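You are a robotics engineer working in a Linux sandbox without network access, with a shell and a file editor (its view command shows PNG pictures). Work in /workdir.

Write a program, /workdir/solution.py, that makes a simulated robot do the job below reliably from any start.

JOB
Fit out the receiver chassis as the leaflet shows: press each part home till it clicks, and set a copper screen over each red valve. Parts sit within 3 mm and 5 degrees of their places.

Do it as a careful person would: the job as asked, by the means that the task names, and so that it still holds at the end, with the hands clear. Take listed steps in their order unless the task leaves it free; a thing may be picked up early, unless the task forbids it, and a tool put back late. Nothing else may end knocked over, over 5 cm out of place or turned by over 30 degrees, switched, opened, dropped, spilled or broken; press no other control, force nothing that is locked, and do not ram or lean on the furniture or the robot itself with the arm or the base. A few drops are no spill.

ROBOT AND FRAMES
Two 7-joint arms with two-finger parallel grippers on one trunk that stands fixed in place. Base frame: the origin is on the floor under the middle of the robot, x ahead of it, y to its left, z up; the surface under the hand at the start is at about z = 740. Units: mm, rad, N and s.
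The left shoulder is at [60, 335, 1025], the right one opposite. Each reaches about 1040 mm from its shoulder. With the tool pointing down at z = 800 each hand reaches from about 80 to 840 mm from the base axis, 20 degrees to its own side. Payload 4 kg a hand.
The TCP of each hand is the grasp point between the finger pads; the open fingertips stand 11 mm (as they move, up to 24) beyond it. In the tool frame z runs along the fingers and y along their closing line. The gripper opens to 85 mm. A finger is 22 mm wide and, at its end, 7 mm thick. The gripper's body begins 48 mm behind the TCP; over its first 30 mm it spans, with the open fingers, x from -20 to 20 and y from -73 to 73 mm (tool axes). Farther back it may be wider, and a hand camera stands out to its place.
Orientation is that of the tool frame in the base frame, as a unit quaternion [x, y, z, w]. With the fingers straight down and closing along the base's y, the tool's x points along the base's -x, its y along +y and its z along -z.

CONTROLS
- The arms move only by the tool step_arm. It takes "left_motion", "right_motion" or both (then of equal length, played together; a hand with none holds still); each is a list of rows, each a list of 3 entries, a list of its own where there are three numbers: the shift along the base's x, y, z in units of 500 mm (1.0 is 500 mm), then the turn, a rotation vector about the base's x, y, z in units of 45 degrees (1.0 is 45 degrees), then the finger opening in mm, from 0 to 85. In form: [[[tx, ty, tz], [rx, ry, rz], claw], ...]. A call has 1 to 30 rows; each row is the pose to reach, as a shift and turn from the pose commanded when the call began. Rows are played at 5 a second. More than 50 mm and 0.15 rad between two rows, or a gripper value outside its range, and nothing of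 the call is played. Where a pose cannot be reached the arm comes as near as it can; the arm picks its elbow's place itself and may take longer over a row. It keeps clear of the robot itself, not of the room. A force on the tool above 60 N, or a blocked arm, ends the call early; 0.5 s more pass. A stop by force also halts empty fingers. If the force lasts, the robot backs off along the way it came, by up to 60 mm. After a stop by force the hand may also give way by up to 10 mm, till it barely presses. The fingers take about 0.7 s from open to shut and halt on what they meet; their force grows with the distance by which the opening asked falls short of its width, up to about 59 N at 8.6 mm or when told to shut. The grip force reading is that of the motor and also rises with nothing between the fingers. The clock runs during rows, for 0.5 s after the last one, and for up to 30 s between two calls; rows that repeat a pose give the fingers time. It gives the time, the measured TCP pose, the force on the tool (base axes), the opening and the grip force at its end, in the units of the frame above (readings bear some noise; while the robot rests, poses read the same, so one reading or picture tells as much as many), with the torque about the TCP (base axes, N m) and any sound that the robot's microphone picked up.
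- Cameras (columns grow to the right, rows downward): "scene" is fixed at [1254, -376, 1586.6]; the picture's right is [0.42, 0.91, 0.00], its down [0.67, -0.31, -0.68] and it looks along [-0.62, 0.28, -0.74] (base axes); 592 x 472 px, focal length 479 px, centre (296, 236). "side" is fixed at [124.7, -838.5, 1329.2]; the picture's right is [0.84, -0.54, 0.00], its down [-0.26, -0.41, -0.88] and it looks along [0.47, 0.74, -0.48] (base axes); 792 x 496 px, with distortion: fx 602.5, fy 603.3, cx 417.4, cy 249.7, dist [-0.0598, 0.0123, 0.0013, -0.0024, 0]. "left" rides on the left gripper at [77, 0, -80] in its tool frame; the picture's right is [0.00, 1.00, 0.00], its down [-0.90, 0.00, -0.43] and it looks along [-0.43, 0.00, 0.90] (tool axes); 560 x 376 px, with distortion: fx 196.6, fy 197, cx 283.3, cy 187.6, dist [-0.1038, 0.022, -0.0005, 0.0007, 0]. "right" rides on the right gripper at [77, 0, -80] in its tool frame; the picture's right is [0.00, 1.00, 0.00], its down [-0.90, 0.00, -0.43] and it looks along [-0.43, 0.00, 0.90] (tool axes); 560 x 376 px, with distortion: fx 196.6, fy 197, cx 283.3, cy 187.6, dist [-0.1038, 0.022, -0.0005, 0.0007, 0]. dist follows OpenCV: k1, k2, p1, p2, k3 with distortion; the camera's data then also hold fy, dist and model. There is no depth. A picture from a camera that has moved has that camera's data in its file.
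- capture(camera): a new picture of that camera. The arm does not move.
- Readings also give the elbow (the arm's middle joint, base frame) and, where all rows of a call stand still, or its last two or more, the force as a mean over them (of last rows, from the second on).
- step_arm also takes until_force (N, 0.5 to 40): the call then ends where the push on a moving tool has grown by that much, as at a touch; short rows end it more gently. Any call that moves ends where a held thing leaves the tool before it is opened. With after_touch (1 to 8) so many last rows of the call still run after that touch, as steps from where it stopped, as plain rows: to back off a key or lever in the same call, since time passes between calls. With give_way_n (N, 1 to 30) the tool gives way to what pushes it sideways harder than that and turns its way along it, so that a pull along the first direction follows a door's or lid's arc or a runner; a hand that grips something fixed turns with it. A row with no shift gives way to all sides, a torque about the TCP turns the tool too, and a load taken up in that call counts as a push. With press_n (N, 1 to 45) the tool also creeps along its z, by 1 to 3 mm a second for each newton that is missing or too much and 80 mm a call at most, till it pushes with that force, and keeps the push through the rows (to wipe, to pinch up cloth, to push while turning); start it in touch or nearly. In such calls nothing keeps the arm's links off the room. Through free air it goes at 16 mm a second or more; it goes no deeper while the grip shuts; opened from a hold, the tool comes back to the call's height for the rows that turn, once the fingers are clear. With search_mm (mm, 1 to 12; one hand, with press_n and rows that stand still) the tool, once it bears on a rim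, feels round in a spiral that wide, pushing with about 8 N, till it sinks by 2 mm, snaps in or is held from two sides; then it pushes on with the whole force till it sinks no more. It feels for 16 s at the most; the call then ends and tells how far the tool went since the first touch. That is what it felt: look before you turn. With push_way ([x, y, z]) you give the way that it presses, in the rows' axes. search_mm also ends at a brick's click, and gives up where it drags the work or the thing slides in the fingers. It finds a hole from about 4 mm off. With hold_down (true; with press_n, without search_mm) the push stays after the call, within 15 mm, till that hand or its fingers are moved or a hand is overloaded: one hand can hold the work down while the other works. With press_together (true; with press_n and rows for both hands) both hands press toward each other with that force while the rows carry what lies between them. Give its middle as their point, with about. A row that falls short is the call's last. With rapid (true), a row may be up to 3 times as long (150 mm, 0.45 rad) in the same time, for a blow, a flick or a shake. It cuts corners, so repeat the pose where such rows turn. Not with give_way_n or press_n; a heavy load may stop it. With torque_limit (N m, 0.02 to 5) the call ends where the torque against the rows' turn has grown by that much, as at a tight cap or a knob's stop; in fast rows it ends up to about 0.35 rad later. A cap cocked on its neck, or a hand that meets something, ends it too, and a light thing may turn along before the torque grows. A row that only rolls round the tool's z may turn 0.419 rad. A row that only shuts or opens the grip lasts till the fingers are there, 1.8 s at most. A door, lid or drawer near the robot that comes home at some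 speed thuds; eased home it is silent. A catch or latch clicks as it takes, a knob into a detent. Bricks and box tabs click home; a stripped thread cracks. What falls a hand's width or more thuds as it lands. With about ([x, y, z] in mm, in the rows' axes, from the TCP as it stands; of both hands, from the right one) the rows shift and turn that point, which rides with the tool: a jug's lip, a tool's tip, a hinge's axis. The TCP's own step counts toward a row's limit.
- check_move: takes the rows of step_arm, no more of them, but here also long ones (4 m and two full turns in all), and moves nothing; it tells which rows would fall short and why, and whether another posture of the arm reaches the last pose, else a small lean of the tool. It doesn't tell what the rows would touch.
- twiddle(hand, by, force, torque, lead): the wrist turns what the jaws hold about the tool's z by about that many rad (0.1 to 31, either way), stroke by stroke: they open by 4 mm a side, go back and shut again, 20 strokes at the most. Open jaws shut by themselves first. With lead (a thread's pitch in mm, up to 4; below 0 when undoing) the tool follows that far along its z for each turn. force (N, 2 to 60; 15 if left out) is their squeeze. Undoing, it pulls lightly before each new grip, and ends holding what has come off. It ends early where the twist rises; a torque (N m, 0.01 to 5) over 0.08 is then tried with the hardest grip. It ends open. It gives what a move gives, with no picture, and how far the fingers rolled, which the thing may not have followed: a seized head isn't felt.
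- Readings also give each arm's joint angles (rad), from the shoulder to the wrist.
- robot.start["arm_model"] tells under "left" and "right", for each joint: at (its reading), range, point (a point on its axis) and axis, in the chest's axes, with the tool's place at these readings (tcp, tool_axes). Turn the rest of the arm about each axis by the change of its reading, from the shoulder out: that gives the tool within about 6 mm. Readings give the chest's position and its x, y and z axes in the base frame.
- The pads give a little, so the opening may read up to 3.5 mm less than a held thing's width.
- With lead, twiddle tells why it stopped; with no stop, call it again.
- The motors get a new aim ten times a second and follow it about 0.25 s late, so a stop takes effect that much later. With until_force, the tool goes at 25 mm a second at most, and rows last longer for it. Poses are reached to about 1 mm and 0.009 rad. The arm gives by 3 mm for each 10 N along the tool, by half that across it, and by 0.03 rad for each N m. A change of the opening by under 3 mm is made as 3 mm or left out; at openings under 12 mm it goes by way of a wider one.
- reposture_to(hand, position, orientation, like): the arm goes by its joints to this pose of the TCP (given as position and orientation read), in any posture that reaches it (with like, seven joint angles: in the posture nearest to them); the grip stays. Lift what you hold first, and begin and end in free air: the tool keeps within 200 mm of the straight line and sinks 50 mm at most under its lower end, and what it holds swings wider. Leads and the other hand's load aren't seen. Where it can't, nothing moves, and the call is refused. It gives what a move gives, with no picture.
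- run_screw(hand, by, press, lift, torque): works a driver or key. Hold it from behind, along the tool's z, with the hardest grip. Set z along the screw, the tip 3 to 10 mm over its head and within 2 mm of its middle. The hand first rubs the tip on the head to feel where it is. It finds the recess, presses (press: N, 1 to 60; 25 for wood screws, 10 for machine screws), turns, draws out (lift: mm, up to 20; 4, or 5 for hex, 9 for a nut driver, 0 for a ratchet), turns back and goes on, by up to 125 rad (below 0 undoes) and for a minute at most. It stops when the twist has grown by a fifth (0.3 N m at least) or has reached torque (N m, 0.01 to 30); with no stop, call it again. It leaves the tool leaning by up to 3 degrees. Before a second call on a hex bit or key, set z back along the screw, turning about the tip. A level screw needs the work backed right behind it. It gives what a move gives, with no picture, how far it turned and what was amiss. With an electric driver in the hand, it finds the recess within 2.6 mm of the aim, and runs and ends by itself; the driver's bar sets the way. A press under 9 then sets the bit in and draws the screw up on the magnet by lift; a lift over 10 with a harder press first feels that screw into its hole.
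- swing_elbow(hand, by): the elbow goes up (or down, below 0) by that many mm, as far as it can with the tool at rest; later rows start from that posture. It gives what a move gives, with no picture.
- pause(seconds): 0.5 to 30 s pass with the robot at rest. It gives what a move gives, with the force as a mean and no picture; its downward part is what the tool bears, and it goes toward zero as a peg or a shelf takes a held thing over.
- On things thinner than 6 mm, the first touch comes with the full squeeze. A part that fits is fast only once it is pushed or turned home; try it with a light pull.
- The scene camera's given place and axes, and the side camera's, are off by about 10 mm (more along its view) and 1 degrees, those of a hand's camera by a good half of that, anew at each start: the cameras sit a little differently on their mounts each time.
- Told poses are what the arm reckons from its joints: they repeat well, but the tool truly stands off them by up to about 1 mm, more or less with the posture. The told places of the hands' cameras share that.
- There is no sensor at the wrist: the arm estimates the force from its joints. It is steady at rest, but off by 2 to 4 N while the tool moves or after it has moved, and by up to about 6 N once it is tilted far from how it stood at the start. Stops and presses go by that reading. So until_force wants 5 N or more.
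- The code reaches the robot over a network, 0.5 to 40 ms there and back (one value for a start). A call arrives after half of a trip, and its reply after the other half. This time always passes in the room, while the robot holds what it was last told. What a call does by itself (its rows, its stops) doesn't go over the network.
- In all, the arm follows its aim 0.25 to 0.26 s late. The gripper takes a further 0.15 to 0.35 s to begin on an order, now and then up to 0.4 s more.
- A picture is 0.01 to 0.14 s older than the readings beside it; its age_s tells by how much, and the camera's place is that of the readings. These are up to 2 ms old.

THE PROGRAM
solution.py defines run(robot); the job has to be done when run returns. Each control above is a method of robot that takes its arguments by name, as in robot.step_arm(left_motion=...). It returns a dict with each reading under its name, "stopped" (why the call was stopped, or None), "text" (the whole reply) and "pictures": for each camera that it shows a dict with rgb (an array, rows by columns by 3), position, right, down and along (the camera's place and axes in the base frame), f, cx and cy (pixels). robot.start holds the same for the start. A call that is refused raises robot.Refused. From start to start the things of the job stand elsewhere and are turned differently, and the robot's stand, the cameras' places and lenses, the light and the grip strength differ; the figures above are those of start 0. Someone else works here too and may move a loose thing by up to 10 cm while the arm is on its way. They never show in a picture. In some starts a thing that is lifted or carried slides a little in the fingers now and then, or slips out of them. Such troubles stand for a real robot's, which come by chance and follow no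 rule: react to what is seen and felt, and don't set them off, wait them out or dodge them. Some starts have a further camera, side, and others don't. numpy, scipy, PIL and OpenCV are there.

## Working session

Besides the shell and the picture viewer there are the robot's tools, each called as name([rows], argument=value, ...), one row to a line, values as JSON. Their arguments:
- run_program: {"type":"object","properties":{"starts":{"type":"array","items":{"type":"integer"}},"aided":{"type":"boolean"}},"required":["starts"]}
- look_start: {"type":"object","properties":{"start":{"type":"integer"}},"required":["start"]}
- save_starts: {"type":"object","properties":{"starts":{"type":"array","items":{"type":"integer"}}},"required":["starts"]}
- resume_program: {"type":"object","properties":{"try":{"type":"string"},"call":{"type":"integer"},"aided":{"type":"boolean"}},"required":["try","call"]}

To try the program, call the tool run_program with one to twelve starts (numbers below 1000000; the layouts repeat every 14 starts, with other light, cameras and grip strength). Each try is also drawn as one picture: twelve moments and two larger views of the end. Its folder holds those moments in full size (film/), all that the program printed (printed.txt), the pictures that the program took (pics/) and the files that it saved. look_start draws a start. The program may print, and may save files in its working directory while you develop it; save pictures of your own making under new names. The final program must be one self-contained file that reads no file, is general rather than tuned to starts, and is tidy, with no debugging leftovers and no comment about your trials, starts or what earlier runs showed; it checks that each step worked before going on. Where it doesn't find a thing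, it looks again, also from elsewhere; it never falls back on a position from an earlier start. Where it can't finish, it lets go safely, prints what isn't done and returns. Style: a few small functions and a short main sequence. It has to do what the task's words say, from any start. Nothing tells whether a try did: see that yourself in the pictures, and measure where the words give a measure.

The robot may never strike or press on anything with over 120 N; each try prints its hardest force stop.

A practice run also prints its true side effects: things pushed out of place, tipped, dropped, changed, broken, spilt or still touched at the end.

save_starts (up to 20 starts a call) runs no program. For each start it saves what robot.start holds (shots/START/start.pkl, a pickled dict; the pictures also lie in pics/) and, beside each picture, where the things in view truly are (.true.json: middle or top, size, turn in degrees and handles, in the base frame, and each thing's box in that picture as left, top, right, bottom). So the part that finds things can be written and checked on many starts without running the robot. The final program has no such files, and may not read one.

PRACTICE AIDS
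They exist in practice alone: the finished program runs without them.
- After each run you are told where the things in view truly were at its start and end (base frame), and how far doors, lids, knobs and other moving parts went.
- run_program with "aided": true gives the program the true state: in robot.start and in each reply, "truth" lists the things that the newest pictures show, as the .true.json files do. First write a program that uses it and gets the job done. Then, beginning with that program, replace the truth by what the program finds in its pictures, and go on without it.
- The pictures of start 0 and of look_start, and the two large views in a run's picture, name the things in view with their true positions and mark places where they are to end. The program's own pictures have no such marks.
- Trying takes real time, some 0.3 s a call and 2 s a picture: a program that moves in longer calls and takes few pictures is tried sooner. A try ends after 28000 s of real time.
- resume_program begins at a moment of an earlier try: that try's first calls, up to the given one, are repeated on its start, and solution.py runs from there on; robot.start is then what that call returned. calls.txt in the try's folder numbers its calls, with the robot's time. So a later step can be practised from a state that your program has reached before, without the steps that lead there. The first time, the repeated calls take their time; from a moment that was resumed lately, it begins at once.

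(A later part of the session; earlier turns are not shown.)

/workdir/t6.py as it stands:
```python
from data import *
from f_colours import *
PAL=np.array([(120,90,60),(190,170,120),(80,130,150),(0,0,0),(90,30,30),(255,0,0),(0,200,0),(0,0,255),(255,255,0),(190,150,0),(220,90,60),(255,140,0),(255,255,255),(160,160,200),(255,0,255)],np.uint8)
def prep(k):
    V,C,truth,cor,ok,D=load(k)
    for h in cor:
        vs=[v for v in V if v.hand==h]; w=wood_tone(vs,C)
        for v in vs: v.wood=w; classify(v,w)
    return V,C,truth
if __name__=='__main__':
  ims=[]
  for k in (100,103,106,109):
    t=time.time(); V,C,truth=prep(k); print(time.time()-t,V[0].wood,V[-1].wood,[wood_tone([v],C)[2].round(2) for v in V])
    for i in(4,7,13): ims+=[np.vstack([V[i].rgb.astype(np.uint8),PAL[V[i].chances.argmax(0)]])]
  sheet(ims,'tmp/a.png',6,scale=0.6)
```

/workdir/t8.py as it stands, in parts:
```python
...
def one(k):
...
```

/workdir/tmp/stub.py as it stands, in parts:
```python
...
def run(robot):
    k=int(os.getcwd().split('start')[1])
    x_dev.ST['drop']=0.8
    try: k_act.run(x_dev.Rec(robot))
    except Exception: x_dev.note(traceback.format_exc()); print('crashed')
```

```bash
cd /workdir && cat src/d_arm.py src/e_motion.py src/x_dev.py; cat tmp/stub.py
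```

```text
from c_chassis import *

# ---------------------------------------------------------------------- arms

CUBE = grid([-1, 1], [-1, 1], [-1, 1])
WRIST_BALLS = np.array([[0, 0, -100, 37], [0, 0, -135, 40], [0, 0, -170, 40], [0, 0, -205, 40], [0, 0, -240, 42],
                        [0, 0, -275, 48], [0, 0, -310, 50], [84, 0, -97, 23], [52, 0, -118, 16], [-42, 0, -105, 20],
                        [57, -38, -157, 20], [57, 0, -157, 20], [57, 38, -157, 20]], float)


def fingertip(opening):
    """How far the fingertips stand beyond the TCP."""
    return np.sqrt(57.5 ** 2 - (opening / 2 - 5.5) ** 2) - 32.8


def gripper_links(opening):
    """The palm and the links of both fingers, each as rows of balls (x, y, z, radius) in the tool frame."""
    y, z = opening / 2, fingertip(opening)
    pad = np.r_[grid([-10.5, 0, 10.5], [y + 0.5, y + 6.5], [z - 0.5], [0.5]),
                grid([-7.5, 0, 7.5], [y + 3.5], z - np.array([5, 12, 20, 30]), [3.5])]
    knuckle, pin = grid([-13, 0, 13], [y + 7.5], [z - 44.5], [7]), grid([-6, 6], [y + 25.5], [z - 51], [8])
    back = np.r_[grid([-5, 5], [y + 9], z - np.array([11, 21, 31]), [4]), grid([-5, 5], [y + 16], [z - 40], [8]), pin]
    outer = np.r_[pin, grid([0], [40 + 0.25 * opening], [-58], [13]), grid([0], [49 + 0.13 * opening], [-80], [14])]
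    inner = np.r_[knuckle, grid([-11, 11], [y / 2 + 10], [z / 2 - 62], [9])]
    fingers = [link * [1, side, 1, 1] for link in (pad, back, outer, inner) for side in (1, -1)]
    return fingers + [grid([-6, 6], [-22, 0, 22], [-68], [21])]


def gripper_balls(opening):
    return np.vstack(gripper_links(opening) + [WRIST_BALLS])


class Arm:
    """One arm with its latest readings, its commanded pose and its camera."""

    def __init__(self, robot, hand):
        self.robot, self.hand, self.clicked, self.carrying = robot, hand, False, False
        self.trim, self.mounts, self.wood = np.zeros(13), [], None
        self.read(robot.start)
        self.aim, self.claw = self.pose, min(float(self.width), 85.)
        self.mount = inv(self.told) @ View(robot.start['pictures'][hand]).told

    def read(self, reply):
        def value(name):
            return np.array(reply[f'{self.hand}_{name}'], float)
        self.told = pose(value('position'), Rotation.from_quat(value('orientation')).as_matrix())
        self.joints, self.force, self.width = value('joint angles'), value('wrist_force'), value('grip_width')
        self.pose, self.stopped = stray(self.hand, self.joints, self.trim[6:]) @ self.told, reply['stopped']
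        heard = str(reply.get('heard'))
        if 'snap' in heard or 'pop' in heard:
            self.clicked = heard.rfind('snap') > heard.rfind('pop')

    @property
    def loaded(self):
        return self.width > self.claw + 3

    def move(self, goal=None, claw=None, step=45., rest=0, **options):
        """A straight move; False if it was stopped."""
        goal = self.aim if goal is None else goal
        self.claw = self.claw if claw is None else float(claw)
        shift = goal[:3, 3] - self.aim[:3, 3]
        twist = Rotation.from_matrix(goal[:3, :3] @ self.aim[:3, :3].T).as_rotvec()
        count = int(max(min(norm(shift) / step, 29 - rest), norm(shift) / 48, norm(twist) / 0.14)) + 1
        shares = np.minimum(np.arange(1, count + rest + 1) / count, 1)
        rows = [[list(s * shift / 500), list(s * twist * 4 / np.pi), self.claw] for s in shares]
        self.read(self.robot.step_arm(**{self.hand + '_motion': rows}, **options))
        self.aim = self.pose if self.stopped or 'press_n' in options else goal
        return not self.stopped

    def swing(self, joints, goal=None, splits=4):
        """A move along the straight line in joint space, in short legs; False if it was stopped or refused."""
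        path = forward(self.hand, np.linspace(self.joints, joints, 9))
        goal, tcp = path[-1] if goal is None else goal, path[:, :3, 3]
        far = (np.abs(joints - self.joints) * [1, 1, 1, 1, 0.7, 0.7, 0.2]).max()
        bow, sag = norm(tcp - np.linspace(tcp[0], tcp[-1], 9)).max(), tcp[[0, -1], 2].min() - tcp[:, 2].min()
        if splits == 0 or (far < 1.1 and bow < 110 and sag < 30):
            told = inv(stray(self.hand, joints, self.trim[6:])) @ goal
            try:
                self.read(self.robot.reposture_to(hand=self.hand, position=list(told[:3, 3]), like=list(joints),
                                                  orientation=list(Rotation.from_matrix(told[:3, :3]).as_quat())))
                self.aim = self.pose if self.stopped else goal
                return not self.stopped
            except self.robot.Refused:
                if splits == 0 or far < 0.3:
                    return False
        return self.swing((self.joints + joints) / 2, None, splits - 1) and self.swing(joints, goal, splits - 1)

    def look(self):
        """A picture of the hand's camera."""
        view = View(self.robot.capture(camera=self.hand)['pictures'][self.hand])
        self.mounts.append(inv(self.told) @ view.told)
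        self.mount = np.median(self.mounts, 0)
        view.hand, view.joints, view.mount, view.opening = self.hand, self.joints, self.mount, float(self.width)
        return mask_gripper(view.correct(self.trim))


def mask_gripper(view):
    view.clear[:] = 1
    for link in gripper_links(view.opening):
        corners = (link[:, None, :3] + link[:, None, 3:] * CUBE * 0.75).reshape(-1, 3)
        view.cover(view.clear, apply(view.tool, corners), 0, rim=2)
    return view
from d_arm import *

# ------------------------------------------------------ obstacles and travel
# An obstacle is an upright prism: x, y, yaw, half length, half width, corner radius, top, slope of the top.

SWIVELS = np.array([-0.3, 0.1, 0.5, 0.9, 1.3])
LONGEST_REACH = 726.


def prism(T, x, y, top, half=(0, 0), radius=0., slope=0.):
    """An obstacle given in the level frame T."""
    at = point(T, [x, y, top])
    return [at[0], at[1], heading(T[:3, 0]), *half, radius, at[2], slope]


def distances(points, prisms):
    """Signed distance from each point to each prism."""
    x, y, yaw, half_x, half_y, radius, top, slope = np.asarray(prisms, np.float32).T
    px, py, pz = np.moveaxis(np.asarray(points, np.float32)[..., None, :], -1, 0)
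    u, v = (px - x) * np.cos(yaw) + (py - y) * np.sin(yaw), (py - y) * np.cos(yaw) - (px - x) * np.sin(yaw)
    a, b = np.abs(u) - half_x, np.abs(v) - half_y
    beside = np.sqrt(np.maximum(a, 0) ** 2 + np.maximum(b, 0) ** 2) + np.minimum(np.maximum(a, b), 0) - radius
    above = (pz - top - slope * np.clip(u, -half_x, half_x)) / np.sqrt(1 + slope ** 2)
    return np.sqrt(np.maximum(beside, 0) ** 2 + np.maximum(above, 0) ** 2) + np.minimum(np.maximum(beside, above), 0)


def gaps_to(T, balls, prisms, enough=40.):
    """For each prism, its least gap to the balls as each of the poses T carries them."""
    centres = apply(T.reshape(-1, 4, 4), balls[:, :3])
    gaps = np.full((len(prisms), len(centres)), enough)
    for gap, obstacle in zip(gaps, np.asarray(prisms)):
        extent = np.hypot(obstacle[3], obstacle[4]) + obstacle[5] + enough + balls[:, 3]
        near = ((centres[..., 2] < obstacle[6] + abs(obstacle[7]) * obstacle[3] + enough + balls[:, 3])
                & (np.abs(centres[..., 0] - obstacle[0]) < extent) & (np.abs(centres[..., 1] - obstacle[1]) < extent))
        rows, columns = np.nonzero(near)
        np.minimum.at(gap, rows, distances(centres[rows, columns], [obstacle])[:, 0] - balls[columns, 3])
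    return gaps.reshape((len(prisms),) + T.shape[:-2])


def clearance(T, balls, prisms, enough=40.):
    return gaps_to(T, balls, prisms, enough).min(0)


def postures(hand, T, lift=0.):
    """Joint angles for each pose and swivel that serve up to lift mm higher, and their cost (inf: none)."""
    T = T[..., None, :, :]
    low, high = inverse(hand, T, SWIVELS), inverse(hand, raised(T, lift), SWIVELS)
    reach = np.maximum(*[norm(point(P, [0, 0, -HAND]) - shoulder(hand)) for P in (T, raised(T, lift))])
    room = np.minimum(joint_room(low), joint_room(high))
    cost = (np.maximum(0.45 - room, 0) * 6 + np.maximum(reach - 705, 0) * 0.05 + np.abs(SWIVELS - 0.5) * 0.4)
    return high, np.where((room > 0.17) & (reach < LONGEST_REACH) & (np.abs(high - low).max(-1) < 0.9), cost, np.inf)


def route_is_free(hand, route, balls, prisms, margin=20):
    """Whether the hand keeps well clear of all things, or at least gains room as it leaves the ends of the route."""
    path = np.vstack([np.linspace(a, b, 40) for a, b in zip(route, route[1:])])
    tools = forward(hand, path)
    gaps, tcp = gaps_to(tools, balls, prisms), tools[:, :3, 3]
    needed = np.min([gaps[:, [k]] - 2 + 0.1 * np.maximum(norm(tcp - tcp[k]) - 40, 0) for k in (0, -1)], 0)
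    return joint_room(path[1:]).min() > min(0, joint_room(path[0])) and (gaps > np.minimum(needed, margin)).all()


def routes(start, end):
    """Ways through joint space, the lowest first."""
    yield [start, end]
    for lift in (0.08, 0.16, 0.28, 0.45):
        for fold in (0., 0.5):
            up = np.array([0, -lift - fold / 2, 0, fold, 0, 0, 0])
            yield [start, (start + end) / 2 + up, end]
            yield [start, start + up, end + up, end]


def thinned(hand, path, slack):
    """The stops of a joint path that are needed to keep the tool near it."""
    shortcut = forward(hand, np.linspace(path[0], path[-1], 100))[:, :3, 3]
    misses = norm(forward(hand, path)[:, None, :3, 3] - shortcut).min(1)
    k = misses.argmax()
    return [path[0], path[-1]] if misses[k] < slack else thinned(hand, path[:k + 1], slack)[:-1] + thinned(hand, path[k:], slack)


def low_route(hand, start, end, inward, balls, prisms):
    """A way from above the start to above the end, first of all inward, and no higher than need be; None if there is none."""
    share, lifts = np.linspace(0, 1, 41)[:, None], np.arange(-80, 250, 5.)
    line = start + share * (end - start)
    tools = forward(hand, line)
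    tcp = tools[:, :3, 3]
    tcp[:] = tcp[0] + share * (tcp[-1] - tcp[0]) + inward * (1 - share) * (1 - np.exp(-12 * share))
    reach = point(raised(tools, 40), [0, 0, -HAND]) - shoulder(hand)
    tcp -= unit(reach * [1, 1, 0]) * 1.1 * np.maximum(norm(reach) - max(700, *norm(reach[[0, -1]])), 0)[:, None]
    along = np.r_[0, np.cumsum(norm(np.diff(tcp[:, :2], axis=0)) + 2)]
    bottom = (apply(tools, balls[:, :3])[..., 2] - balls[:, 3]).min(1)
    clear = clearance(raised(tools[:, None], lifts), balls, prisms, 15.) > 14
    lift = np.maximum(lifts[clear.argmax(1)], np.minimum(TABLE + 45, bottom[0] + 0.6 * along) - bottom)
    lift[[0, -1]] = np.maximum(lift[[0, -1]], 0)
    height = (tcp[:, 2] + lift - 1.2 * np.maximum(np.abs(along - along[:, None]) - 10, 0)).max(1)
    tcp[:, 2] = np.minimum(np.maximum.accumulate(height), np.maximum.accumulate(height[::-1])[::-1])
    path = np.array([polish(hand, tool, joints) for tool, joints in zip(tools, line)])
    if clear.any(1).all() and norm(forward(hand, path)[:, :3, 3] - tcp).max() < 3 and np.abs(np.diff(path, axis=0)).max() < 0.5:
        ways = thinned(hand, path, 8), thinned(hand, path, 3)
        return next((route for route in ways if route_is_free(hand, route, balls, prisms, 6)), None)
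    return None


def follow(arm, route, goal):
    """Goes along a route through joint space; False if that was stopped or refused."""
    arm.stopped = None
    return all(arm.swing(via) for via in route[1:-1]) and arm.swing(route[-1], goal)


def travel(arm, choices, balls, prisms):
    """Takes the hand through free air to the first choice (tool pose, joints) that it can get to; False if to none."""
    for goal, joints in choices:
        route = next((route for route in routes(arm.joints, polish(arm.hand, goal, joints))
                      if route_is_free(arm.hand, route, balls, prisms)), None)
        note('  no route', goal[:3, 3]) if route is None else None  # dev
        if route and follow(arm, route, goal):
            return True
        if route and arm.stopped:
            break
    return False


def easiest(tools, joints, cost):
    """The choices of tool pose and joints that cost least."""
    return [(tools[k], joints[k, s]) for k, s in zip(*np.unravel_index(np.argsort(cost, None)[:5], cost.shape)) if cost[k, s] < np.inf]


def go_look(arm, spot, distance, prisms, yaw=None, slant=0):
    """A picture of a spot from as near to the slant (0: straight above) as the arm can get; None if it cannot get near."""
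    outward = heading(spot - shoulder(arm.hand))
    roll, lean, side, further = grid(np.radians([-50, -25, 0, 25, 50]) if yaw is None else [yaw], np.radians(np.arange(0, 50, 8)),
                                     np.radians([0, -60, 60]), [0, 20]).T
    along = level(outward + side) * np.sin(lean)[:, None] - UP * np.cos(lean)[:, None]
    cameras = pose(spot - (distance + further[:, None]) * along, axes(along, level(outward + roll - np.pi / 2)))
    tools = cameras @ inv(arm.mount)
    balls = gripper_balls(arm.claw)
    joints, cost = postures(arm.hand, tools)
    cost = cost + 0.5 * np.abs(joints - arm.joints).max(-1) + (4 * np.abs(lean - np.radians(slant)) + further / 40)[:, None]
    cost[clearance(tools, balls, prisms) < 15] = np.inf
    return arm.look() if travel(arm, easiest(tools, joints, cost), balls, prisms) else None


def rest_pose(hand):
    return pose([300, 480 * SIDE[hand], 1040], axes([0.35, 0.2 * SIDE[hand], -1], [1, 0, 0]))


def park(arm, prisms):
    goal = rest_pose(arm.hand)
    if norm(arm.pose[:3, 3] - goal[:3, 3]) < 20:
        return True
    tools = goal @ pose(R=turn_z(np.radians([0, 60, -60, 110, -110])))
    joints, cost = postures(arm.hand, tools)
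    return travel(arm, easiest(tools, joints, cost + np.abs(joints - arm.joints).max(-1)), gripper_balls(arm.claw), prisms)
import time,pickle,numpy as np
np.set_printoptions(suppress=True,precision=1,linewidth=200)
ST={'t':0,'n':0,'truth':None,'on':False}
NAMES={'smoothing capacitor':'capacitor','square filter can':'square can'}
def only(k): ST['place']=k; return ST.get('only') is None or k in ST['only']
def spoil(arm,part,tool):
    from a_geometry import pose,turn,level,point
    if ST.get('spoil') and 'valve' in part.kind.name and part.kind.name not in ST['spoil']:
        ST['spoil'].append(part.kind.name); foot=pose(tool[:3,3])
        arm.move(foot@pose(R=turn(0.14*level(np.array(np.random.uniform(0,6.28)))))@np.linalg.inv(foot)@arm.aim,step=2); note('  SPOILED',arm.force)
def drop(arm,part,route):
    from k_act import forward,follow,pose,unit,Mishap
    key=(part.kind.name,ST.get('place'))
    if key in ST.setdefault('dropped',[]) or np.random.rand()>ST.get('drop',0): return
    ST['dropped'].append(key); route=np.array(route); t=np.r_[0,np.cumsum(np.abs(np.diff(route,axis=0)).max(1))]
    at=lambda u:np.array([np.interp(u,t,route[:,i]) for i in range(7)]); u=np.random.uniform(.02,.95)*t[-1]
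    if not follow(arm,[route[0]]+[r for r,x in zip(route[1:],t[1:]) if x<u-.02]+[at(u)],None): raise Mishap('real slip')
    d=forward(arm.hand,at(u+.12))[:3,3]-arm.pose[:3,3]; d[2]=max(d[2],0); claw=arm.claw
    note('  TEST DROP',u/t[-1],arm.pose[:3,3],d); arm.move(pose(d)@arm.aim,claw=arm.width+8,step=max(np.linalg.norm(d)/3.5,1),rest=1); arm.move(claw=claw,rest=1)
    raise Mishap('test drop')
def note(*a):
    if not ST['on']: return
    with open('log.txt','a') as f: print(f"{ST['t']:.0f}#{ST['n']}",*[f'{x:.2f}' if isinstance(x,(float,np.floating)) else x for x in a],file=f)
def keep(tag,kind,T,views,**k):
    if not ST['on']: return
    with open('fits.pkl','ab') as f: pickle.dump(dict(tag=tag,t=ST['t'],kind=kind and kind.name,T=T,views=[(v.number,v.pose,v.tool,v.opening,v.hand,getattr(v,'wood',None)) for v in views],joints=[v.joints for v in views],**k),f)
def truth_of(kind,T,local=False):
    ts=[t for t in ST['truth'] or [] if NAMES.get(t['name'],t['name'])==kind.name]
    if not ts: return ''
    m=T[:3,:3]@kind.middle+T[:3,3]; t=min(ts,key=lambda t:np.linalg.norm(t['centre']-m)); d=np.array(t['centre'])-m
    return f"| true {d@T[:3,:3] if local else d} tilt {t['tilt']}"
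class Rec:
    def __init__(s,robot): s.r=robot; s.start=robot.start; s.Refused=robot.Refused; ST['on']=True; s.k=0; s.last=robot.start
    def __getattr__(s,n):
        def f(**k):
            ST['n']+=1
            try: r=getattr(s.r,n)(**k)
            except s.Refused as e: note('REFUSED',n,str(e)[:200],s.joints(k),np.array(k.get('like',[0])).round(2).tolist()); raise
            if n=='capture':
                p=r['pictures'][k['camera']]; p['number']=s.k; p['joints']=s.last[k['camera']+'_joint angles']; p['hand']=k['camera']; p['t']=ST['t']; p['width']=s.last[k['camera']+'_grip_width']; s.k+=1; ST['truth']=r.get('truth')
                with open('pics.pkl','ab') as f: pickle.dump((p,r.get('truth')),f)
            else:
                before=s.joints(k); ST['t']=r['time_s']; s.last=r
                if r['stopped'] and not ('search_mm' in k or 'until_force' in k and 'left the tool' not in r['stopped'] and 'limit' not in r['stopped'] and 'blocked' not in r['stopped']): note('STOP',n,r['stopped'][:110],before,s.joints(k),np.array(k.get('like',[0])).round(2).tolist())
            if r.get('heard') and r['heard']!='snap': note('HEARD',r['heard'])
            if 'short' in r['text'] : note('SHORT',[l for l in r['text'].split('\n') if 'short' in l][0][:200])
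            return r
        return f
    def joints(s,k): return s.last[k.get('hand','left' if 'left_motion' in k else 'right')+'_joint angles']
import os
os.environ['OMP_NUM_THREADS']=os.environ['OPENBLAS_NUM_THREADS']='1'
import sys; sys.path.insert(0,'/workdir/src')
import k_act, x_dev, traceback, cv2
cv2.setNumThreads(1)
def run(robot):
    k=int(os.getcwd().split('start')[1])
    x_dev.ST['drop']=0.8
    try: k_act.run(x_dev.Rec(robot))
    except Exception: x_dev.note(traceback.format_exc()); print('crashed')
```

```bash
cd /workdir && cat src/g_parts.py; cat t8.py
```

```text
from f_colours import *

# --------------------------------------------------------------------- parts
# A part's frame: origin in the middle of its lower end, z along it toward its top.

RANDOM = np.random.default_rng(0)


class Kind:
    """Shape and colours of a kind of part; a row of the profile is height, radius and the colour up to there."""

    def __init__(self, name, profile, square=False):
        self.name, self.square = name, square
        rows, colours = [(0., 0.)], []
        for height, radius, colour in profile:
            count = int(np.hypot(height - rows[-1][0], radius - rows[-1][1]) / 5) + 1
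            rows += list(np.linspace(rows[-1], (height, radius), count + 1)[1:])
            colours += [COLOUR_INDEX[colour]] * count
        self.heights, self.radii = np.array(rows).T
        self.length, self.radius = self.heights.max(), self.radii.max()
        self.middle = UP * self.length / 2
        circle = level(np.arange(24) * np.pi / 12)
        stretch = np.where(square & (self.radii[:, None] > 7), np.abs(circle).max(-1), 1)
        corners = (self.radii[:, None] / stretch)[..., None] * circle + self.heights[:, None, None] * UP
        a, b = corners, np.roll(corners, -1, 1)
        self.hull = corners[np.isin(self.heights, [row[0] for row in profile] + [self.heights[len(rows) // 2]]), ::3].reshape(-1, 3)
        self.centres = (a[:-1] + a[1:] + b[:-1] + b[1:]).reshape(-1, 3) / 4
        self.areas = np.cross(b[:-1] - a[1:], b[1:] - a[:-1]).reshape(-1, 3) / 2
        self.colours = np.repeat(colours, 24)
        faces = np.arange(len(self.colours)).reshape(-1, 24)
        self.edge_faces = np.r_[np.c_[faces[:-1].ravel(), faces[1:].ravel()], np.c_[faces.ravel(), np.roll(faces, 1, 1).ravel()]]
        self.edge_ends = np.stack([np.r_[a[1:-1], a[:-1]].reshape(-1, 3), np.r_[b[1:-1], a[1:]].reshape(-1, 3)], 1)
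        wide = self.heights[self.radii > 0.93 * self.radius]
        self.grip_zone = np.arange(wide.min(), wide.max() + 1)
        chance = norm(self.areas) * (self.colours != ANY) * np.where(square & (self.areas[:, 2] > 0), 3, 1)
        self.sample = np.searchsorted(np.cumsum(chance), (np.arange(160) + RANDOM.random(160)) / 160 * chance.sum())
        self.main = np.bincount(self.colours[self.sample]).argmax()

    def lowest(self, T):
        """Height of the lowest point of parts in the poses T."""
        spread = np.abs(T[..., 2, :2]).sum(-1) if self.square else norm(T[..., 2, :2])
        return T[..., 2, 3] + (T[..., 2, 2, None] * self.heights - spread[..., None] * self.radii).min(-1)

    def balls(self, T):
        """Rows of x, y, z and radius that together stand for the part in the pose T."""
        core = min(self.radius, self.length / 2)
        rows = np.r_[np.c_[self.hull, np.zeros(len(self.hull))], grid([0], [0], np.linspace(core, self.length - core, 4), [core])]
        return np.c_[apply(T, rows[:, :3]), rows[:, 3]]

    def telling(self, normals):
        """Which faces show the part's own colours; the can's metal does so only where it faces up."""
        return (normals[..., 2] > 0.55) | (not self.square)

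    def holds(self, points, margin=0.):
        """Which points, given in the part's frame, lie inside it."""
        radial = np.abs(points[..., :2]).max(-1) if self.square else norm(points[..., :2])
        steps = np.maximum.accumulate(self.heights)
        return radial < np.interp(np.clip(points[..., 2], margin, None), steps, self.radii, 0, 0) - margin


def valve(name, length, colour):
    return Kind(name, [(0, 13, 'black'), (23, 13, 'black'), (31, 15.5, colour), (length - 17, 15.5, colour),
                       (length - 6, 11.7, colour), (length - 1.2, 5.2, colour), (length, 0, colour)])


def coil(name, colour):
    return Kind(name, [(0, 13, 'black'), (16.5, 13, 'black'), (16.5, 15, colour), (68, 15, colour), (68, 0, 'any')])


def knob(name, radius, colour):
    return Kind(name, [(0, radius, colour), (16, radius, colour), (20, 0.83 * radius, colour), (22, 0.465 * radius, colour),
                       (22, 0, 'brass')])


RED, GOLD, CLEAR = valve('red valve', 84, 'red'), valve('gold valve', 78, 'gold'), valve('clear valve', 92, 'glass')
VALVES = RED, GOLD, CLEAR
BLUE, GREEN = coil('blue coil', 'blue'), coil('green coil', 'green')
LARGE_KNOB, SMALL_KNOB = knob('large knob', 21, 'brown'), knob('small knob', 14, 'black')
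CAPACITOR = Kind('capacitor', [(0, 15, 'yellow'), (61.5, 15, 'yellow'), (61.5, 11.5, 'yellow'), (61.5, 0, 'any')])
CAN = Kind('square can', [(0, 16, 'metal'), (66, 16, 'metal'), (66, 5.5, 'metal'), (66.5, 3, 'black'), (66.5, 0, 'brass')], square=True)
SCREEN = Kind('copper screen', [(0, 21, 'copper'), (74, 21, 'copper'), (74, 0, 'copper')])
LAMP = Kind('lamp', [(0, 5.2, 'brass'), (14, 5.2, 'brass'), (14, 8, 'orange'), (26, 8, 'orange'), (29.8, 6.9, 'orange'),
                     (32.6, 4, 'orange'), (33.6, 0, 'orange')])
FUSE = Kind('fuse', [(0, 2.7, 'any'), (4, 2.7, 'any'), (16, 2.7, 'white'), (16, 9, 'white'), (31.6, 9, 'white'), (31.6, 0, 'white')])
KINDS = [RED, GREEN, BLUE, CAPACITOR, GOLD, SCREEN, CAN, CLEAR, LARGE_KNOB, SMALL_KNOB, LAMP, FUSE]


def agreement(kind, poses, views):
    """For each pose, the picture area that has the part's colours there, and all the area that can be seen."""
    k = kind.sample
    centres = apply(poses, kind.centres[k])
    normals = unit(kind.areas[k]) @ np.swapaxes(poses[..., :3, :3], -1, -2)
    matching = seen = 1e-9
    for view in views:
        rays = view.eye - centres
        at = np.clip(view.project(centres).round().astype(int), 0, view.size - 1)
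        inside = ((at > 0) & (at < view.size - 1)).all(-1) & (view.clear[at[..., 1], at[..., 0]] > 0)
        area = np.maximum((normals * rays).sum(-1), 0) / norm(rays) ** 3 * inside * kind.telling(normals)
        matching = matching + (area * view.chances[kind.colours[k], at[..., 1], at[..., 0]]).sum(-1) / 255
        seen = seen + area.sum(-1)
    return matching, seen


def evolve(score, poses, shift, swivel, rounds=7, count=200, shrink=0.68):
    """Improves poses by random steps that shrink; score may also mend the poses that it is given."""
    for k in range(rounds + 1):
        scores = score(poses)
        best = poses[np.argsort(-scores)[:int(count / 15 * 0.7 ** k) + 3]]
        poses = best[np.arange(count) % len(best)]
        steps = RANDOM.normal(size=(2, count, 3)) * shrink ** k * (np.arange(count) >= len(best))[:, None]
        poses = pose(poses[:, :3, 3] + steps[0] * shift, turn(steps[1] * swivel) @ poses[:, :3, :3])
    return best[0]


def set_down(kind, poses, floor):
    """Moves poses of a part's middle so that its lowest point lies between two heights; gives the part's poses."""
    lowest = kind.lowest(poses @ pose(-kind.middle))
    poses[:, 2, 3] += np.clip(lowest, *floor) - lowest
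    return poses @ pose(-kind.middle)


def search(kind, views, spot, floor, tilt, spread):
    """Best pose of a part near a spot by its colours, tilted by about so much, with its lowest point between the heights floor."""
    count, reach = (600, kind.length / 6) if np.sin(tilt) > 0.5 else (150, kind.radius / 2)
    poses = pose(spot + RANDOM.normal(size=(count, 3)) * reach,
                 turn_z(RANDOM.uniform(-np.pi, np.pi, count)) @ turn_y(tilt + spread * RANDOM.standard_t(3, count)))

    def score(poses):
        matching, seen = agreement(kind, set_down(kind, poses, floor), views)
        return matching - 0.25 * seen
    return evolve(score, poses, 4., np.array([0.06, 0.06, 0.2])) @ pose(-kind.middle)


def grain(view):
    """For each pixel, the way that edges run there: a complex number of twice their angle, at most 1 in size."""
    logs = cv2.GaussianBlur(np.log(np.float32(view.rgb) + 20), (0, 0), 0.8)
    logs += 1.5 * (logs - logs.mean(-1, keepdims=True))
    square = ((cv2.Sobel(logs, -1, 0, 1) - 1j * cv2.Sobel(logs, -1, 1, 0)) ** 2).sum(-1)
    square /= np.abs(square) + 0.06
    return cv2.GaussianBlur(square.real, (0, 0), 1.8) + 1j * cv2.GaussianBlur(square.imag, (0, 0), 1.8)


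def search_can(views, spot, floor, count=4000):
    """Best pose of a can near a spot by its colour and its straight edges, however it may lie."""
    faces = np.r_[np.eye(3), -np.eye(3)]
    a, b, along = (np.array(each) for each in zip(*[(a, b, t * np.cross(a, b)) for a in faces for b in faces if a @ b == 0
                                                    for t in ((0.15, 0.5, 0.8) if a[2] == b[2] else (0.5,))]))
    grains = [grain(view) for view in views]

    def score(poses):
        matching, seen = agreement(CAN, set_down(CAN, poses, floor), views)
        points, support, sought = apply(poses, (a + b + along) * [CAN.radius, CAN.radius, CAN.length / 2]), 0, 10
        for view, image in zip(views, grains):
            eye, pixels = point(inv(poses), view.eye)[:, None] - (a + b) * [CAN.radius, CAN.radius, CAN.length / 2], view.project(points)
            shown = (np.maximum((eye * a).sum(-1), (eye * b).sum(-1)) > 0) * view.lookup(view.clear, pixels)
            way = unit(view.project(points + along @ np.swapaxes(poses[:, :3, :3], 1, 2)) - pixels) @ [1, -1j]
            support, sought = support + (shown * view.lookup(image, pixels) * way ** 2).real.sum(1), sought + shown.sum(1)
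        return matching / seen * (support / sought + 0.1)
    yaw, roll = RANDOM.uniform(-np.pi, np.pi, (2, count))
    tilt = np.pi / 2 * (np.arange(count) % 5 > 0) + 0.15 * RANDOM.standard_t(3, count)
    poses = pose(spot + RANDOM.normal(size=(count, 3)) * [11, 11, 7] - 20 * UP, turn_z(yaw) @ turn_y(tilt) @ turn_z(roll))
    return evolve(score, poses, 3.5, 0.13, 10, 600, 0.8) @ pose(-CAN.middle)


def guesses(kind, views, spot, floor, standing, thorough):
    """Likely poses of a part near a spot; to be thorough, also upside down or propped on something."""
    low = floor[0], min(floor[1], floor[0] + 12)
    if thorough and kind is CAN:
        return [] if standing else [search_can(views, spot, low)]
    attitudes = [(low, 0., 0.14), (low, np.pi, 0.14)] if standing else [(low, np.pi / 2, 0.08), (floor, np.pi / 2, 0.45)]
    return [search(kind, views, spot, *attitude) for attitude in attitudes[:1 + thorough]]


def outline(kind, T, view):
    """The part's edges in a view: points, their pixels, the normals there, and the colours inside and outside."""
    eye = point(inv(T), view.eye)
    front = (((eye - kind.centres) * kind.areas).sum(-1) > 0)[kind.edge_faces]
    faces = np.where(front[:, :1], kind.edge_faces, kind.edge_faces[:, ::-1])
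    colours = np.where(kind.telling(unit(kind.areas) @ T[:3, :3].T), kind.colours, ANY)[faces]
    rim = front[:, 0] != front[:, 1]
    ends, points = kind.edge_ends, kind.edge_ends.mean(1)
    keep = np.nonzero((rim | front[:, 0] & (colours[:, 0] != colours[:, 1])) & view.shows(apply(T, points)))[0]
    rays = points[keep, None] + unit(eye - points[keep])[:, None] * np.array([3, 6, 12, 24])[:, None]
    keep = keep[~kind.holds(rays, 0.3).any(1)]
    outward = np.where(rim[:, None], unit(kind.areas[faces]).sum(1), np.diff(kind.centres[faces], axis=1)[:, 0])[keep]
    pixels, normals = view.across(apply(T, points[keep]), unit(ends[keep, 1] - ends[keep, 0]) @ T[:3, :3].T,
                                  unit(outward) @ T[:3, :3].T)
    return points[keep], pixels, normals, colours[keep, 0], np.where(rim, ANY, colours[:, 1])[keep]


def part_edges(kind, T, view, reach):
    """Edges found within reach millimetres of where the pose puts them, and how many were looked for."""
    points, pixels, normals, inner, outer = outline(kind, T, view)
    span = max(1.5, reach * view.focal[0] / norm(view.eye - point(T, kind.middle)))
    steps = np.arange(-span - 3, span + 3.1, 0.5)
    at = pixels[:, None] + steps[:, None] * normals[:, None]
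    rgb = cv2.remap(view.rgb, np.float32(at), None, cv2.INTER_LINEAR) if len(at) else np.zeros(at.shape[:2] + (3,))
    at = np.clip(at.round().astype(int), 0, view.size - 1)
    chance = sum(sign * (colour != ANY)[:, None] * view.chances[colour[:, None], at[..., 1], at[..., 0]]
                 for sign, colour in ((1, inner), (-1, outer))) / 255
    drop = np.clip(chance[:, :-12] + chance[:, 2:-10] - chance[:, 10:-2] - chance[:, 12:], 0, 1.4) / 1.4
    light = rgb / (rgb.mean((1, 2), keepdims=True) + 15)
    offset, strength = peaks(norm(light[:, 7:-5] - light[:, 5:-7]) * (0.15 + drop), steps[6:-6])
    found = (strength > 0.02) & (view.clear[at[..., 1], at[..., 0]][:, 3:-3].min(1) > 0)
    return (points[found], (pixels + offset[:, None] * normals)[found], normals[found]), np.minimum(strength[found] / 0.15, 1)


def refine(kind, T, views, prior, reaches=(4, 2.5, 1.5)):
    """Fits the part's outline to the edges in the views; prior(T) gives further misses to keep small."""
    for reach in reaches:
        sightings = [(view, *part_edges(kind, T, view, reach)) for view in views]

        def moved(x):
            return T @ pose(kind.middle) @ nudge(x) @ pose(-kind.middle)

        def misses(x):
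            return np.concatenate([[]] + [edge_misses(view, moved(x), edges) * weights for view, edges, weights in sightings])
        T = moved(solve(misses, lambda x: np.r_[prior(moved(x)), x * 0.3]))
    return T


def quality(kind, T, views):
    """0 to 1: how well the colours and the edges in the views bear out the pose."""
    matching, seen = agreement(kind, T, views)
    found = sought = 0
    for view in views:
        edges, weights = part_edges(kind, T, view, 1.5)
        scale = norm(view.eye - point(T, kind.middle)) / view.focal[0]
        found += (weights * (np.abs(edge_misses(view, T, edges)) < max(1., 0.8 / scale))).sum()
        sought += np.where(np.minimum(*outline(kind, T, view)[3:]) == ANY, 0.3, 1).sum()
    return np.sqrt(matching / seen * min(found / max(sought, 25), 1))


def print_offset(T, views):
    """How much more print a capacitor shows on its upper half than on its lower one; its bold line is near the top."""
    heights, angles = np.arange(12., 51.), np.arange(48) * np.pi / 24
    normals = level(angles) @ T[:3, :3].T
    points = apply(T, heights[:, None] * UP)[:, None] + CAPACITOR.radius * normals
    offset = 0.
    for view in views:
        rays = view.eye - points
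        shown = view.shows(points).all(0) & ((unit(rays) * normals).sum(-1).min(0) > 0.35)
        light = view.lookup(view.rgb[..., 0], view.project(points[:, shown])) + 5.
        ink = np.clip(0.85 - light / np.percentile(light, 70, 0), 0, 0.3) if shown.any() else light
        offset += (ink[-12:].sum() - ink[:12].sum()) * 100 / norm(rays).mean()
    return offset


def screw_offset(T, views):
    """Above 0 where the views show a can's dark screw at its upper end, below 0 where they show it the other way round."""
    circle, offset = level(np.arange(16) * np.pi / 8), 0.
    for view in views:
        for height, side in ((CAN.length, 1), (0, -1)):
            disc, face = (apply(T, np.kron(radii, circle) + height * UP) for radii in ([[2], [3.5], [5], [6.5]], 11))
            facing = side * unit(view.eye - disc[0]) @ T[:3, 2]
            if facing > 0.25 and view.shows(face).all():
                disc, face = (view.lookup(view.rgb[..., 2], view.project(points)) + 5. for points in (disc, face))
                offset += side * facing * (0.75 - min(np.percentile(disc, 12) / np.percentile(face, 25), 1))
    return offset


def upside_down(kind, T, views):
    """Whether the views show a can or a capacitor with its ends the other way round."""
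    if kind is CAPACITOR:
        return (print_offset(T, views) if abs(T[2, 2]) < 0.7 else T[2, 2]) < 0
    return kind is CAN and screw_offset(T, views) < -0.04
from t7 import *
from h_scene import *
ORDER=[RED,RED,GREEN,BLUE,CAPACITOR,CAPACITOR,GOLD,SCREEN,SCREEN,CAN,CAN,CLEAR,CLEAR,LARGE_KNOB,SMALL_KNOB,SMALL_KNOB,LAMP,FUSE]
def one(k):
    V,C,truth=prep(k); t0=time.time(); S=Scene(C); S.chart(V); t1=time.time(); msg=''; R=[]
    for kind in ORDER:
        p=S.find(kind,V)
        if p is None: msg+=f' [no {kind.name}]'; continue
        S.parts.append(p)
        ts=[t for t in truth if NAMES.get(t['name'],t['name'])==kind.name]; e=np.zeros(3); dt=0
        if ts:
            t=min(ts,key=lambda t:norm(t['centre']-p.middle)); e=p.middle-t['centre']; tilt=np.degrees(np.arccos(p.pose[2,2])); dt=abs(tilt-t['tilt'])
            if kind in(SCREEN,CAPACITOR): dt=min(dt,abs(180-tilt-t['tilt']))
            if norm(e)>3.5 or dt>6: msg+=f' [{kind.name} {norm(e):.0f}mm {dt:.0f}deg q{p.fit:.2f}]'
        R.append((kind.name,p.pose,e,dt,p.fit,draw(S.best_views(V,p.corners,[p])[-1],kind,p.pose)))
    M=mosaic(V,C,744,res=2.); 
    def px(P): L=apply(inv(C),P); return np.c_[(700-L[:,1])/2,(420-L[:,0])/2].round().astype(np.int32)
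    cv2.polylines(M,[px(np.c_[S.table[:,0],np.full(len(S.table),740)])],True,(0,255,0))
    for side,T in S.trays.items():
        cv2.polylines(M,[px(apply(T,np.array([[1,1,0],[1,-1,0],[-1,-1,0],[-1,1,0]])*[150,110,0]))],True,(255,0,0))
        for x,y,r in TRAY_RINGS[side]: cv2.circle(M,tuple(map(int,px(apply(T,[[x,y,0]]))[0])),r//2,(255,0,0))
    if S.leaflet is not None: cv2.polylines(M,[px(apply(S.leaflet,[[0,210,0],[0,-210,0]]))],True,(255,0,255))
    print(k,f'{t1-t0:.0f}s {time.time()-t1:.0f}s',msg,flush=True)
    return k,R,M,(S.chassis,S.trays,S.leaflet,S.table)
if __name__=='__main__':
    from multiprocessing import Pool; import collections
    ks=[int(a) for a in sys.argv[1:]] or KS
    with Pool(2) as P: A=P.map(one,ks,1)
    pickle.dump(A,open('tmp/fits.pkl','wb'))
    sheet([a[2] for a in A[:12]],'tmp/b.png',3,labels=ks)
    E=collections.defaultdict(list)
    for a in A:
        for r in a[1]: E[r[0]].append(r)
    out=[]
    for n,l in E.items():
        e=np.array([[norm(r[2]),r[2][2],r[2]@r[1][:3,2],r[3],r[4]] for r in l]); print(f'{n:14s}',len(l),'err,z,axial,tilt,q',np.median(e,0),'minq',e[:,4].min().round(2))
        l.sort(key=lambda r:r[4]); out+=[r[5] for r in (l*9)[:6]+(l*2)[-2:]]
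    sheet(out,'tmp/a.png',16,labels=['']*200)
```

```bash
cd /workdir && export OMP_NUM_THREADS=1 OPENBLAS_NUM_THREADS=1 && time timeout 560 python t8.py 2>&1 | tail -50
```

```text
100 1s 57s 
101 2s 68s 
102 1s 72s 
103 1s 113s  [no small knob]
104 1s 104s  [clear valve 7mm 1deg q0.49]
105 2s 69s 
106 2s 93s 
107 2s 112s 
108 2s 113s 
109 2s 110s 
real	9m20.055s
user	0m0.771s
sys	0m0.199s
```

```bash
cd /workdir && ps aux --sort=-%cpu | head -8; cat t7.py; free -m
```

```text
USER       PID %CPU %MEM    VSZ   RSS TTY      STAT START   TIME COMMAND
root     13460  0.5  0.0      0     0 ?        I    00:54   1:40 [kdamond.0]
root         1  0.1  0.3  64092 12556 ?        S<Ll Dec28   1:58 /process_api --firecracker-init --addr 0.0.0.0:2024 --max-ws-buffer-size 32768 --block-local-connections --log-vsock-port 5002 --control-vsock-port 5001 --listen-vsock-port 2024 --tcp-readiness-only --auth-required
root        43  0.0  0.0      0     0 ?        SN   Dec28   1:01 [khugepaged]
root     16804  0.0  0.0      0     0 ?        I    05:22   0:00 [kworker/1:0-mm_percpu_wq]
root     16344  0.0  0.0      0     0 ?        I    04:58   0:00 [kworker/0:1-events]
from t6 import *
from g_parts import *
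NAMES={'smoothing capacitor':'capacitor','square filter can':'square can'}
BY={k.name:k for k in KINDS}
def best_views(V,c,n=4):
    vs=[v for v in V if v.shows(c+CUBE*18).mean()>.7]
    return sorted(vs,key=lambda v:norm(v.eye-c))[:n]
def rest(kind):
    def f(T):
        l=kind.lowest(T); return [max(740-l,l-748,0)]
    return f
def draw(v,kind,T,size=130,mm=120):
    c=point(T,kind.middle); u=v.project(c); w=int(min(mm,kind.length*1.5+15)*197/norm(v.eye-c))|1; s=size/w
    im=cv2.resize(cv2.getRectSubPix(v.rgb,(w,w),tuple(map(float,u))),(size,size),interpolation=cv2.INTER_CUBIC).clip(0,255).astype(np.uint8)
    for p in outline(kind,T,v)[1]:
        q=((p-u)*s+(size-1)/2).round().astype(int)
        if 0<=q.min() and q.max()<size: im[q[1],q[0]]=(0,255,255)
    return im
if __name__=='__main__':
  import collections; E=collections.defaultdict(list); F={}; ims=collections.defaultdict(list)
  for k in KS:
    V,C,truth=prep(k); t0=time.time(); F[k]=[]
    for t in truth:
        kind=BY[NAMES.get(t['name'],t['name'])]; c=np.array(t['centre']); vs=best_views(V,c)
        if not vs: print('unseen',k,t); continue
        T0=search(kind,vs,c+RANDOM.normal(size=3)*[5,5,0],(740,748)); T=refine(kind,T0,vs,rest(kind))
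        m,s=agreement(kind,T,vs); e=point(T,kind.middle)-c; tilt=np.degrees(np.arccos(T[2,2]))
        E[kind.name].append([norm(point(T0,kind.middle)-c),norm(e),*e,abs(tilt-t['tilt']),m/s,e@T[:3,2]]); F[k].append((kind.name,T,norm(e),abs(tilt-t['tilt'])))
        ims[kind.name].append((norm(e),draw(vs[0],kind,T)))
  pickle.dump(F,open('tmp/fits.pkl','wb'))
  for n,e in E.items(): e=np.array(e); print(f'{n:14s} med',np.median(e,0),'max',e[:,[0,1,5]].max(0),'minpur',e[:,6].min().round(2))
  out=[]
  for n,l in ims.items(): l.sort(key=lambda a:-a[0]); out+=[a[1] for a in l[:3]+l[-5:]]
  sheet(out,'tmp/a.png',8,labels=['']*200,scale=1.3)
               total        used        free      shared  buff/cache   available
Mem:            3984         336        3395          13         490        3648
Swap:              0           0           0
```

```bash
cd /workdir && export OMP_NUM_THREADS=1 OPENBLAS_NUM_THREADS=1 && cat t6.py | head -40; cat > t51.py <<'E'
import sys,cProfile,pstats
from t8 import *
k=int(sys.argv[1])
cProfile.run('one(k)','tmp/prof')
pstats.Stats('tmp/prof').sort_stats('cumtime').print_stats(28)
E
time python t51.py 103 | tail -45
```

```text
from data import *
from f_colours import *
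PAL=np.array([(120,90,60),(190,170,120),(80,130,150),(0,0,0),(90,30,30),(255,0,0),(0,200,0),(0,0,255),(255,255,0),(190,150,0),(220,90,60),(255,140,0),(255,255,255),(160,160,200),(255,0,255)],np.uint8)
def prep(k):
    V,C,truth,cor,ok,D=load(k)
    for h in cor:
        vs=[v for v in V if v.hand==h]; w=wood_tone(vs,C)
        for v in vs: v.wood=w; classify(v,w)
    return V,C,truth
if __name__=='__main__':
  ims=[]
  for k in (100,103,106,109):
    t=time.time(); V,C,truth=prep(k); print(time.time()-t,V[0].wood,V[-1].wood,[wood_tone([v],C)[2].round(2) for v in V])
    for i in(4,7,13): ims+=[np.vstack([V[i].rgb.astype(np.uint8),PAL[V[i].chances.argmax(0)]])]
  sheet(ims,'tmp/a.png',6,scale=0.6)
103 2s 67s  [no small knob]
Tue Dec 29 05:42:14 2026    tmp/prof

         6161127 function calls (6161046 primitive calls) in 71.520 seconds

   Ordered by: cumulative time
   List reduced from 438 to 28 due to restriction <28>

   ncalls  tottime  percall  cumtime  percall filename:lineno(function)
        1    0.000    0.000   71.520   71.520 {built-in method builtins.exec}
        1    0.003    0.003   71.520   71.520 <string>:1(<module>)
        1    0.002    0.002   71.517   71.517 /workdir/t8.py:4(one)
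       18    0.001    0.000   65.543    3.641 /workdir/src/h_scene.py:288(find)
      126    0.013    0.000   65.541    0.520 /workdir/src/h_scene.py:266(candidates)
      108    0.178    0.002   32.723    0.303 /workdir/src/g_parts.py:104(evolve)
       83    0.001    0.000   31.244    0.376 /workdir/src/g_parts.py:165(guesses)
      105    0.017    0.000   31.243    0.298 /workdir/src/g_parts.py:122(search)
     1218    7.703    0.006   31.053    0.025 /workdir/src/g_parts.py:88(agreement)
      840    0.014    0.000   30.868    0.037 /workdir/src/g_parts.py:128(score)
    56022   13.570    0.000   20.389    0.000 /workdir/src/b_camera.py:31(project)
   254389   17.534    0.000   17.534    0.000 {method 'reduce' of 'numpy.ufunc' objects}
      105    0.004    0.000   15.980    0.152 /workdir/src/h_scene.py:241(identify)
   137546    0.350    0.000   12.096    0.000 /workdir/src/a_geometry.py:12(norm)
      109    0.011    0.000   11.110    0.102 /workdir/src/h_scene.py:221(settle)
      218    0.023    0.000    8.295    0.038 /workdir/src/g_parts.py:208(refine)
       21    0.203    0.010    7.768    0.370 /workdir/src/h_scene.py:252(seeds)
     5012    1.391    0.000    7.590    0.002 /workdir/src/g_parts.py:174(outline)
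     3550    0.631    0.000    7.485    0.002 /workdir/src/g_parts.py:191(part_edges)
       79    0.641    0.008    7.458    0.094 /workdir/src/h_scene.py:62(share)
      315    0.193    0.001    7.148    0.023 /workdir/src/h_scene.py:193(unknown)
      378    0.068    0.000    5.765    0.015 /workdir/src/g_parts.py:222(quality)
    48177    0.091    0.000    5.715    0.000 {method 'sum' of 'numpy.ndarray' objects}
      205    0.018    0.000    5.145    0.025 /workdir/src/h_scene.py:214(best_views)
      336    2.233    0.007    4.985    0.015 /workdir/src/h_scene.py:114(inland)
     1230    0.109    0.000    4.070    0.003 /workdir/src/h_scene.py:207(sight)


real	1m12.474s
user	1m12.061s
sys	0m0.494s
```

```bash
cd /workdir && export OMP_NUM_THREADS=1 OPENBLAS_NUM_THREADS=1 && head -20 data.py; cat src/b_camera.py | sed -n 1,70p; sed -n 1,20p src/a_geometry.py; ls tmp/src_v6
```

```text
import sys; sys.path.insert(0,'/workdir/src')
from e_motion import *
import pickle,time,os,json,glob
from view import sheet
np.set_printoptions(suppress=True,precision=2,linewidth=200)
class Fake:
    def __init__(s,r): s.start=dict(r['st'],pictures={r['hand']:r['pic']})
    def capture(s,camera): return s.start
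KS=[int(p.split('start')[1].split('/')[0]) for p in sorted(glob.glob('/workdir/runs/00[89]_start*/log.pkl'))]
def load(k):
    path=glob.glob(f'/workdir/runs/00[89]_start{k}/log.pkl')[0]; D=pickle.load(open(path,'rb'))
    V=[Arm(Fake(r),r['hand']).look() for r in D['log']]
    f=f'/workdir/tmp/cal_{k}.pkl'
    if not os.path.exists(f): pickle.dump(calibrate(V,list(D['cal'].values())[0][1]),open(f,'wb'))
    cor,C,ok=pickle.load(open(f,'rb'))
    for v in V: v.pose=v.told@cor[v.hand]; mask_gripper(v)
    truth={}
    for r in D['log']:
        for t in r['truth']: truth[(t['name'],tuple(t['centre']))]=t
    return V,C,list(truth.values()),cor,ok,D
from a_geometry import *
import copy
from scipy.ndimage import map_coordinates

# ------------------------------------------------------------------ pictures


class View:
    """One picture with the place of its camera."""

    def __init__(self, picture):
        self.rgb = np.ascontiguousarray(picture['rgb'], np.uint8)
        self.number = picture.get('number')  # dev
        self.pose = self.told = pose(picture['position'], axes(picture['along'], picture['right']))
        self.focal = np.array([picture['f'], picture.get('fy', picture['f'])])
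        self.centre = np.array([picture['cx'], picture['cy']]) - 0.5
        self.dist = picture.get('dist', np.zeros(5))
        self.size = np.array(self.rgb.shape[1::-1])
        self.clear = np.ones(self.rgb.shape[:2], np.uint8)

    @property
    def eye(self):
        return self.pose[:3, 3]

    def correct(self, trim):
        """Places a hand's camera by thirteen numbers: its offset on the mount, and the errors of the joints."""
        nominal = stray(self.hand, self.joints, trim[6:]) @ self.told
        self.pose, self.tool = nominal @ nudge(trim[:6]), nominal @ inv(self.mount)
        return self

    def project(self, points):
        local = (points - self.eye) @ self.pose[:3, :3]
        depth = np.maximum(local[..., 2], 0.2 * norm(local))
        x, y = local[..., 0] / depth, local[..., 1] / depth
        k1, k2, p1, p2, k3 = self.dist
        r2 = x * x + y * y
        gain = 1 + r2 * (k1 + r2 * (k2 + r2 * k3))
        return np.stack([x * gain + 2 * p1 * x * y + p2 * (r2 + 2 * x * x),
                         y * gain + 2 * p2 * x * y + p1 * (r2 + 2 * y * y)], -1) * self.focal + self.centre

    def lookup(self, image, pixels):
        """Nearest values of an image; 0 outside it and where the gripper is in the way."""
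        at = np.rint(pixels).astype(int)
        u, v = np.clip(at[..., 0], 0, self.size[0] - 1), np.clip(at[..., 1], 0, self.size[1] - 1)
        return image[v, u] * ((u == at[..., 0]) & (v == at[..., 1]) & (self.clear[v, u] > 0))

    def shows(self, points):
        return self.lookup(self.clear, self.project(points)) > 0

    def cover(self, image, points, value, rim=0):
        """Paints the outline of a convex body into an image."""
        hull = cv2.convexHull(np.clip(self.project(points), -4000, 4000).round().astype(np.int32))
        cv2.fillConvexPoly(image, hull, value)
        if rim:
            cv2.polylines(image, [hull], True, value, 2 * rim)

    def without(self, bodies):
        """A copy in which these convex bodies are masked."""
        view = copy.copy(self)
        view.clear = self.clear.copy()
        for corners in bodies:
            if self.shows(corners).any():
                self.cover(view.clear, corners, 0, rim=1)
        return view

    def rays(self):
        """Directions of view on a grid of every fourth pixel."""
        pixels = grid(np.arange(1.5, self.size[1], 4), np.arange(1.5, self.size[0], 4))[:, ::-1]
        flat = cv2.undistortPoints(((pixels - self.centre) / self.focal)[:, None], np.eye(3), np.array(self.dist, float))[:, 0]
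        return (np.c_[flat, np.ones(len(flat))] @ self.pose[:3, :3].T).reshape(self.size[1] // 4, -1, 3)
import cv2
import numpy as np
from scipy.optimize import least_squares
from scipy.spatial.transform import Rotation

# ---------------------------------------------------------------- geometry

UP = np.array([0., 0., 1.])
TABLE = 740.


def norm(v):
    return np.linalg.norm(v, axis=-1)


def unit(v):
    return v / (norm(v)[..., None] + 1e-12)


def pose(p=(0, 0, 0), R=np.eye(3)):
__pycache__
a_geometry.py
b_camera.py
c_chassis.py
d_arm.py
e_motion.py
f_colours.py
g_parts.py
h_scene.py
i_plan.py
j_look.py
k_act.py
x_collect.py
x_dev.py
```

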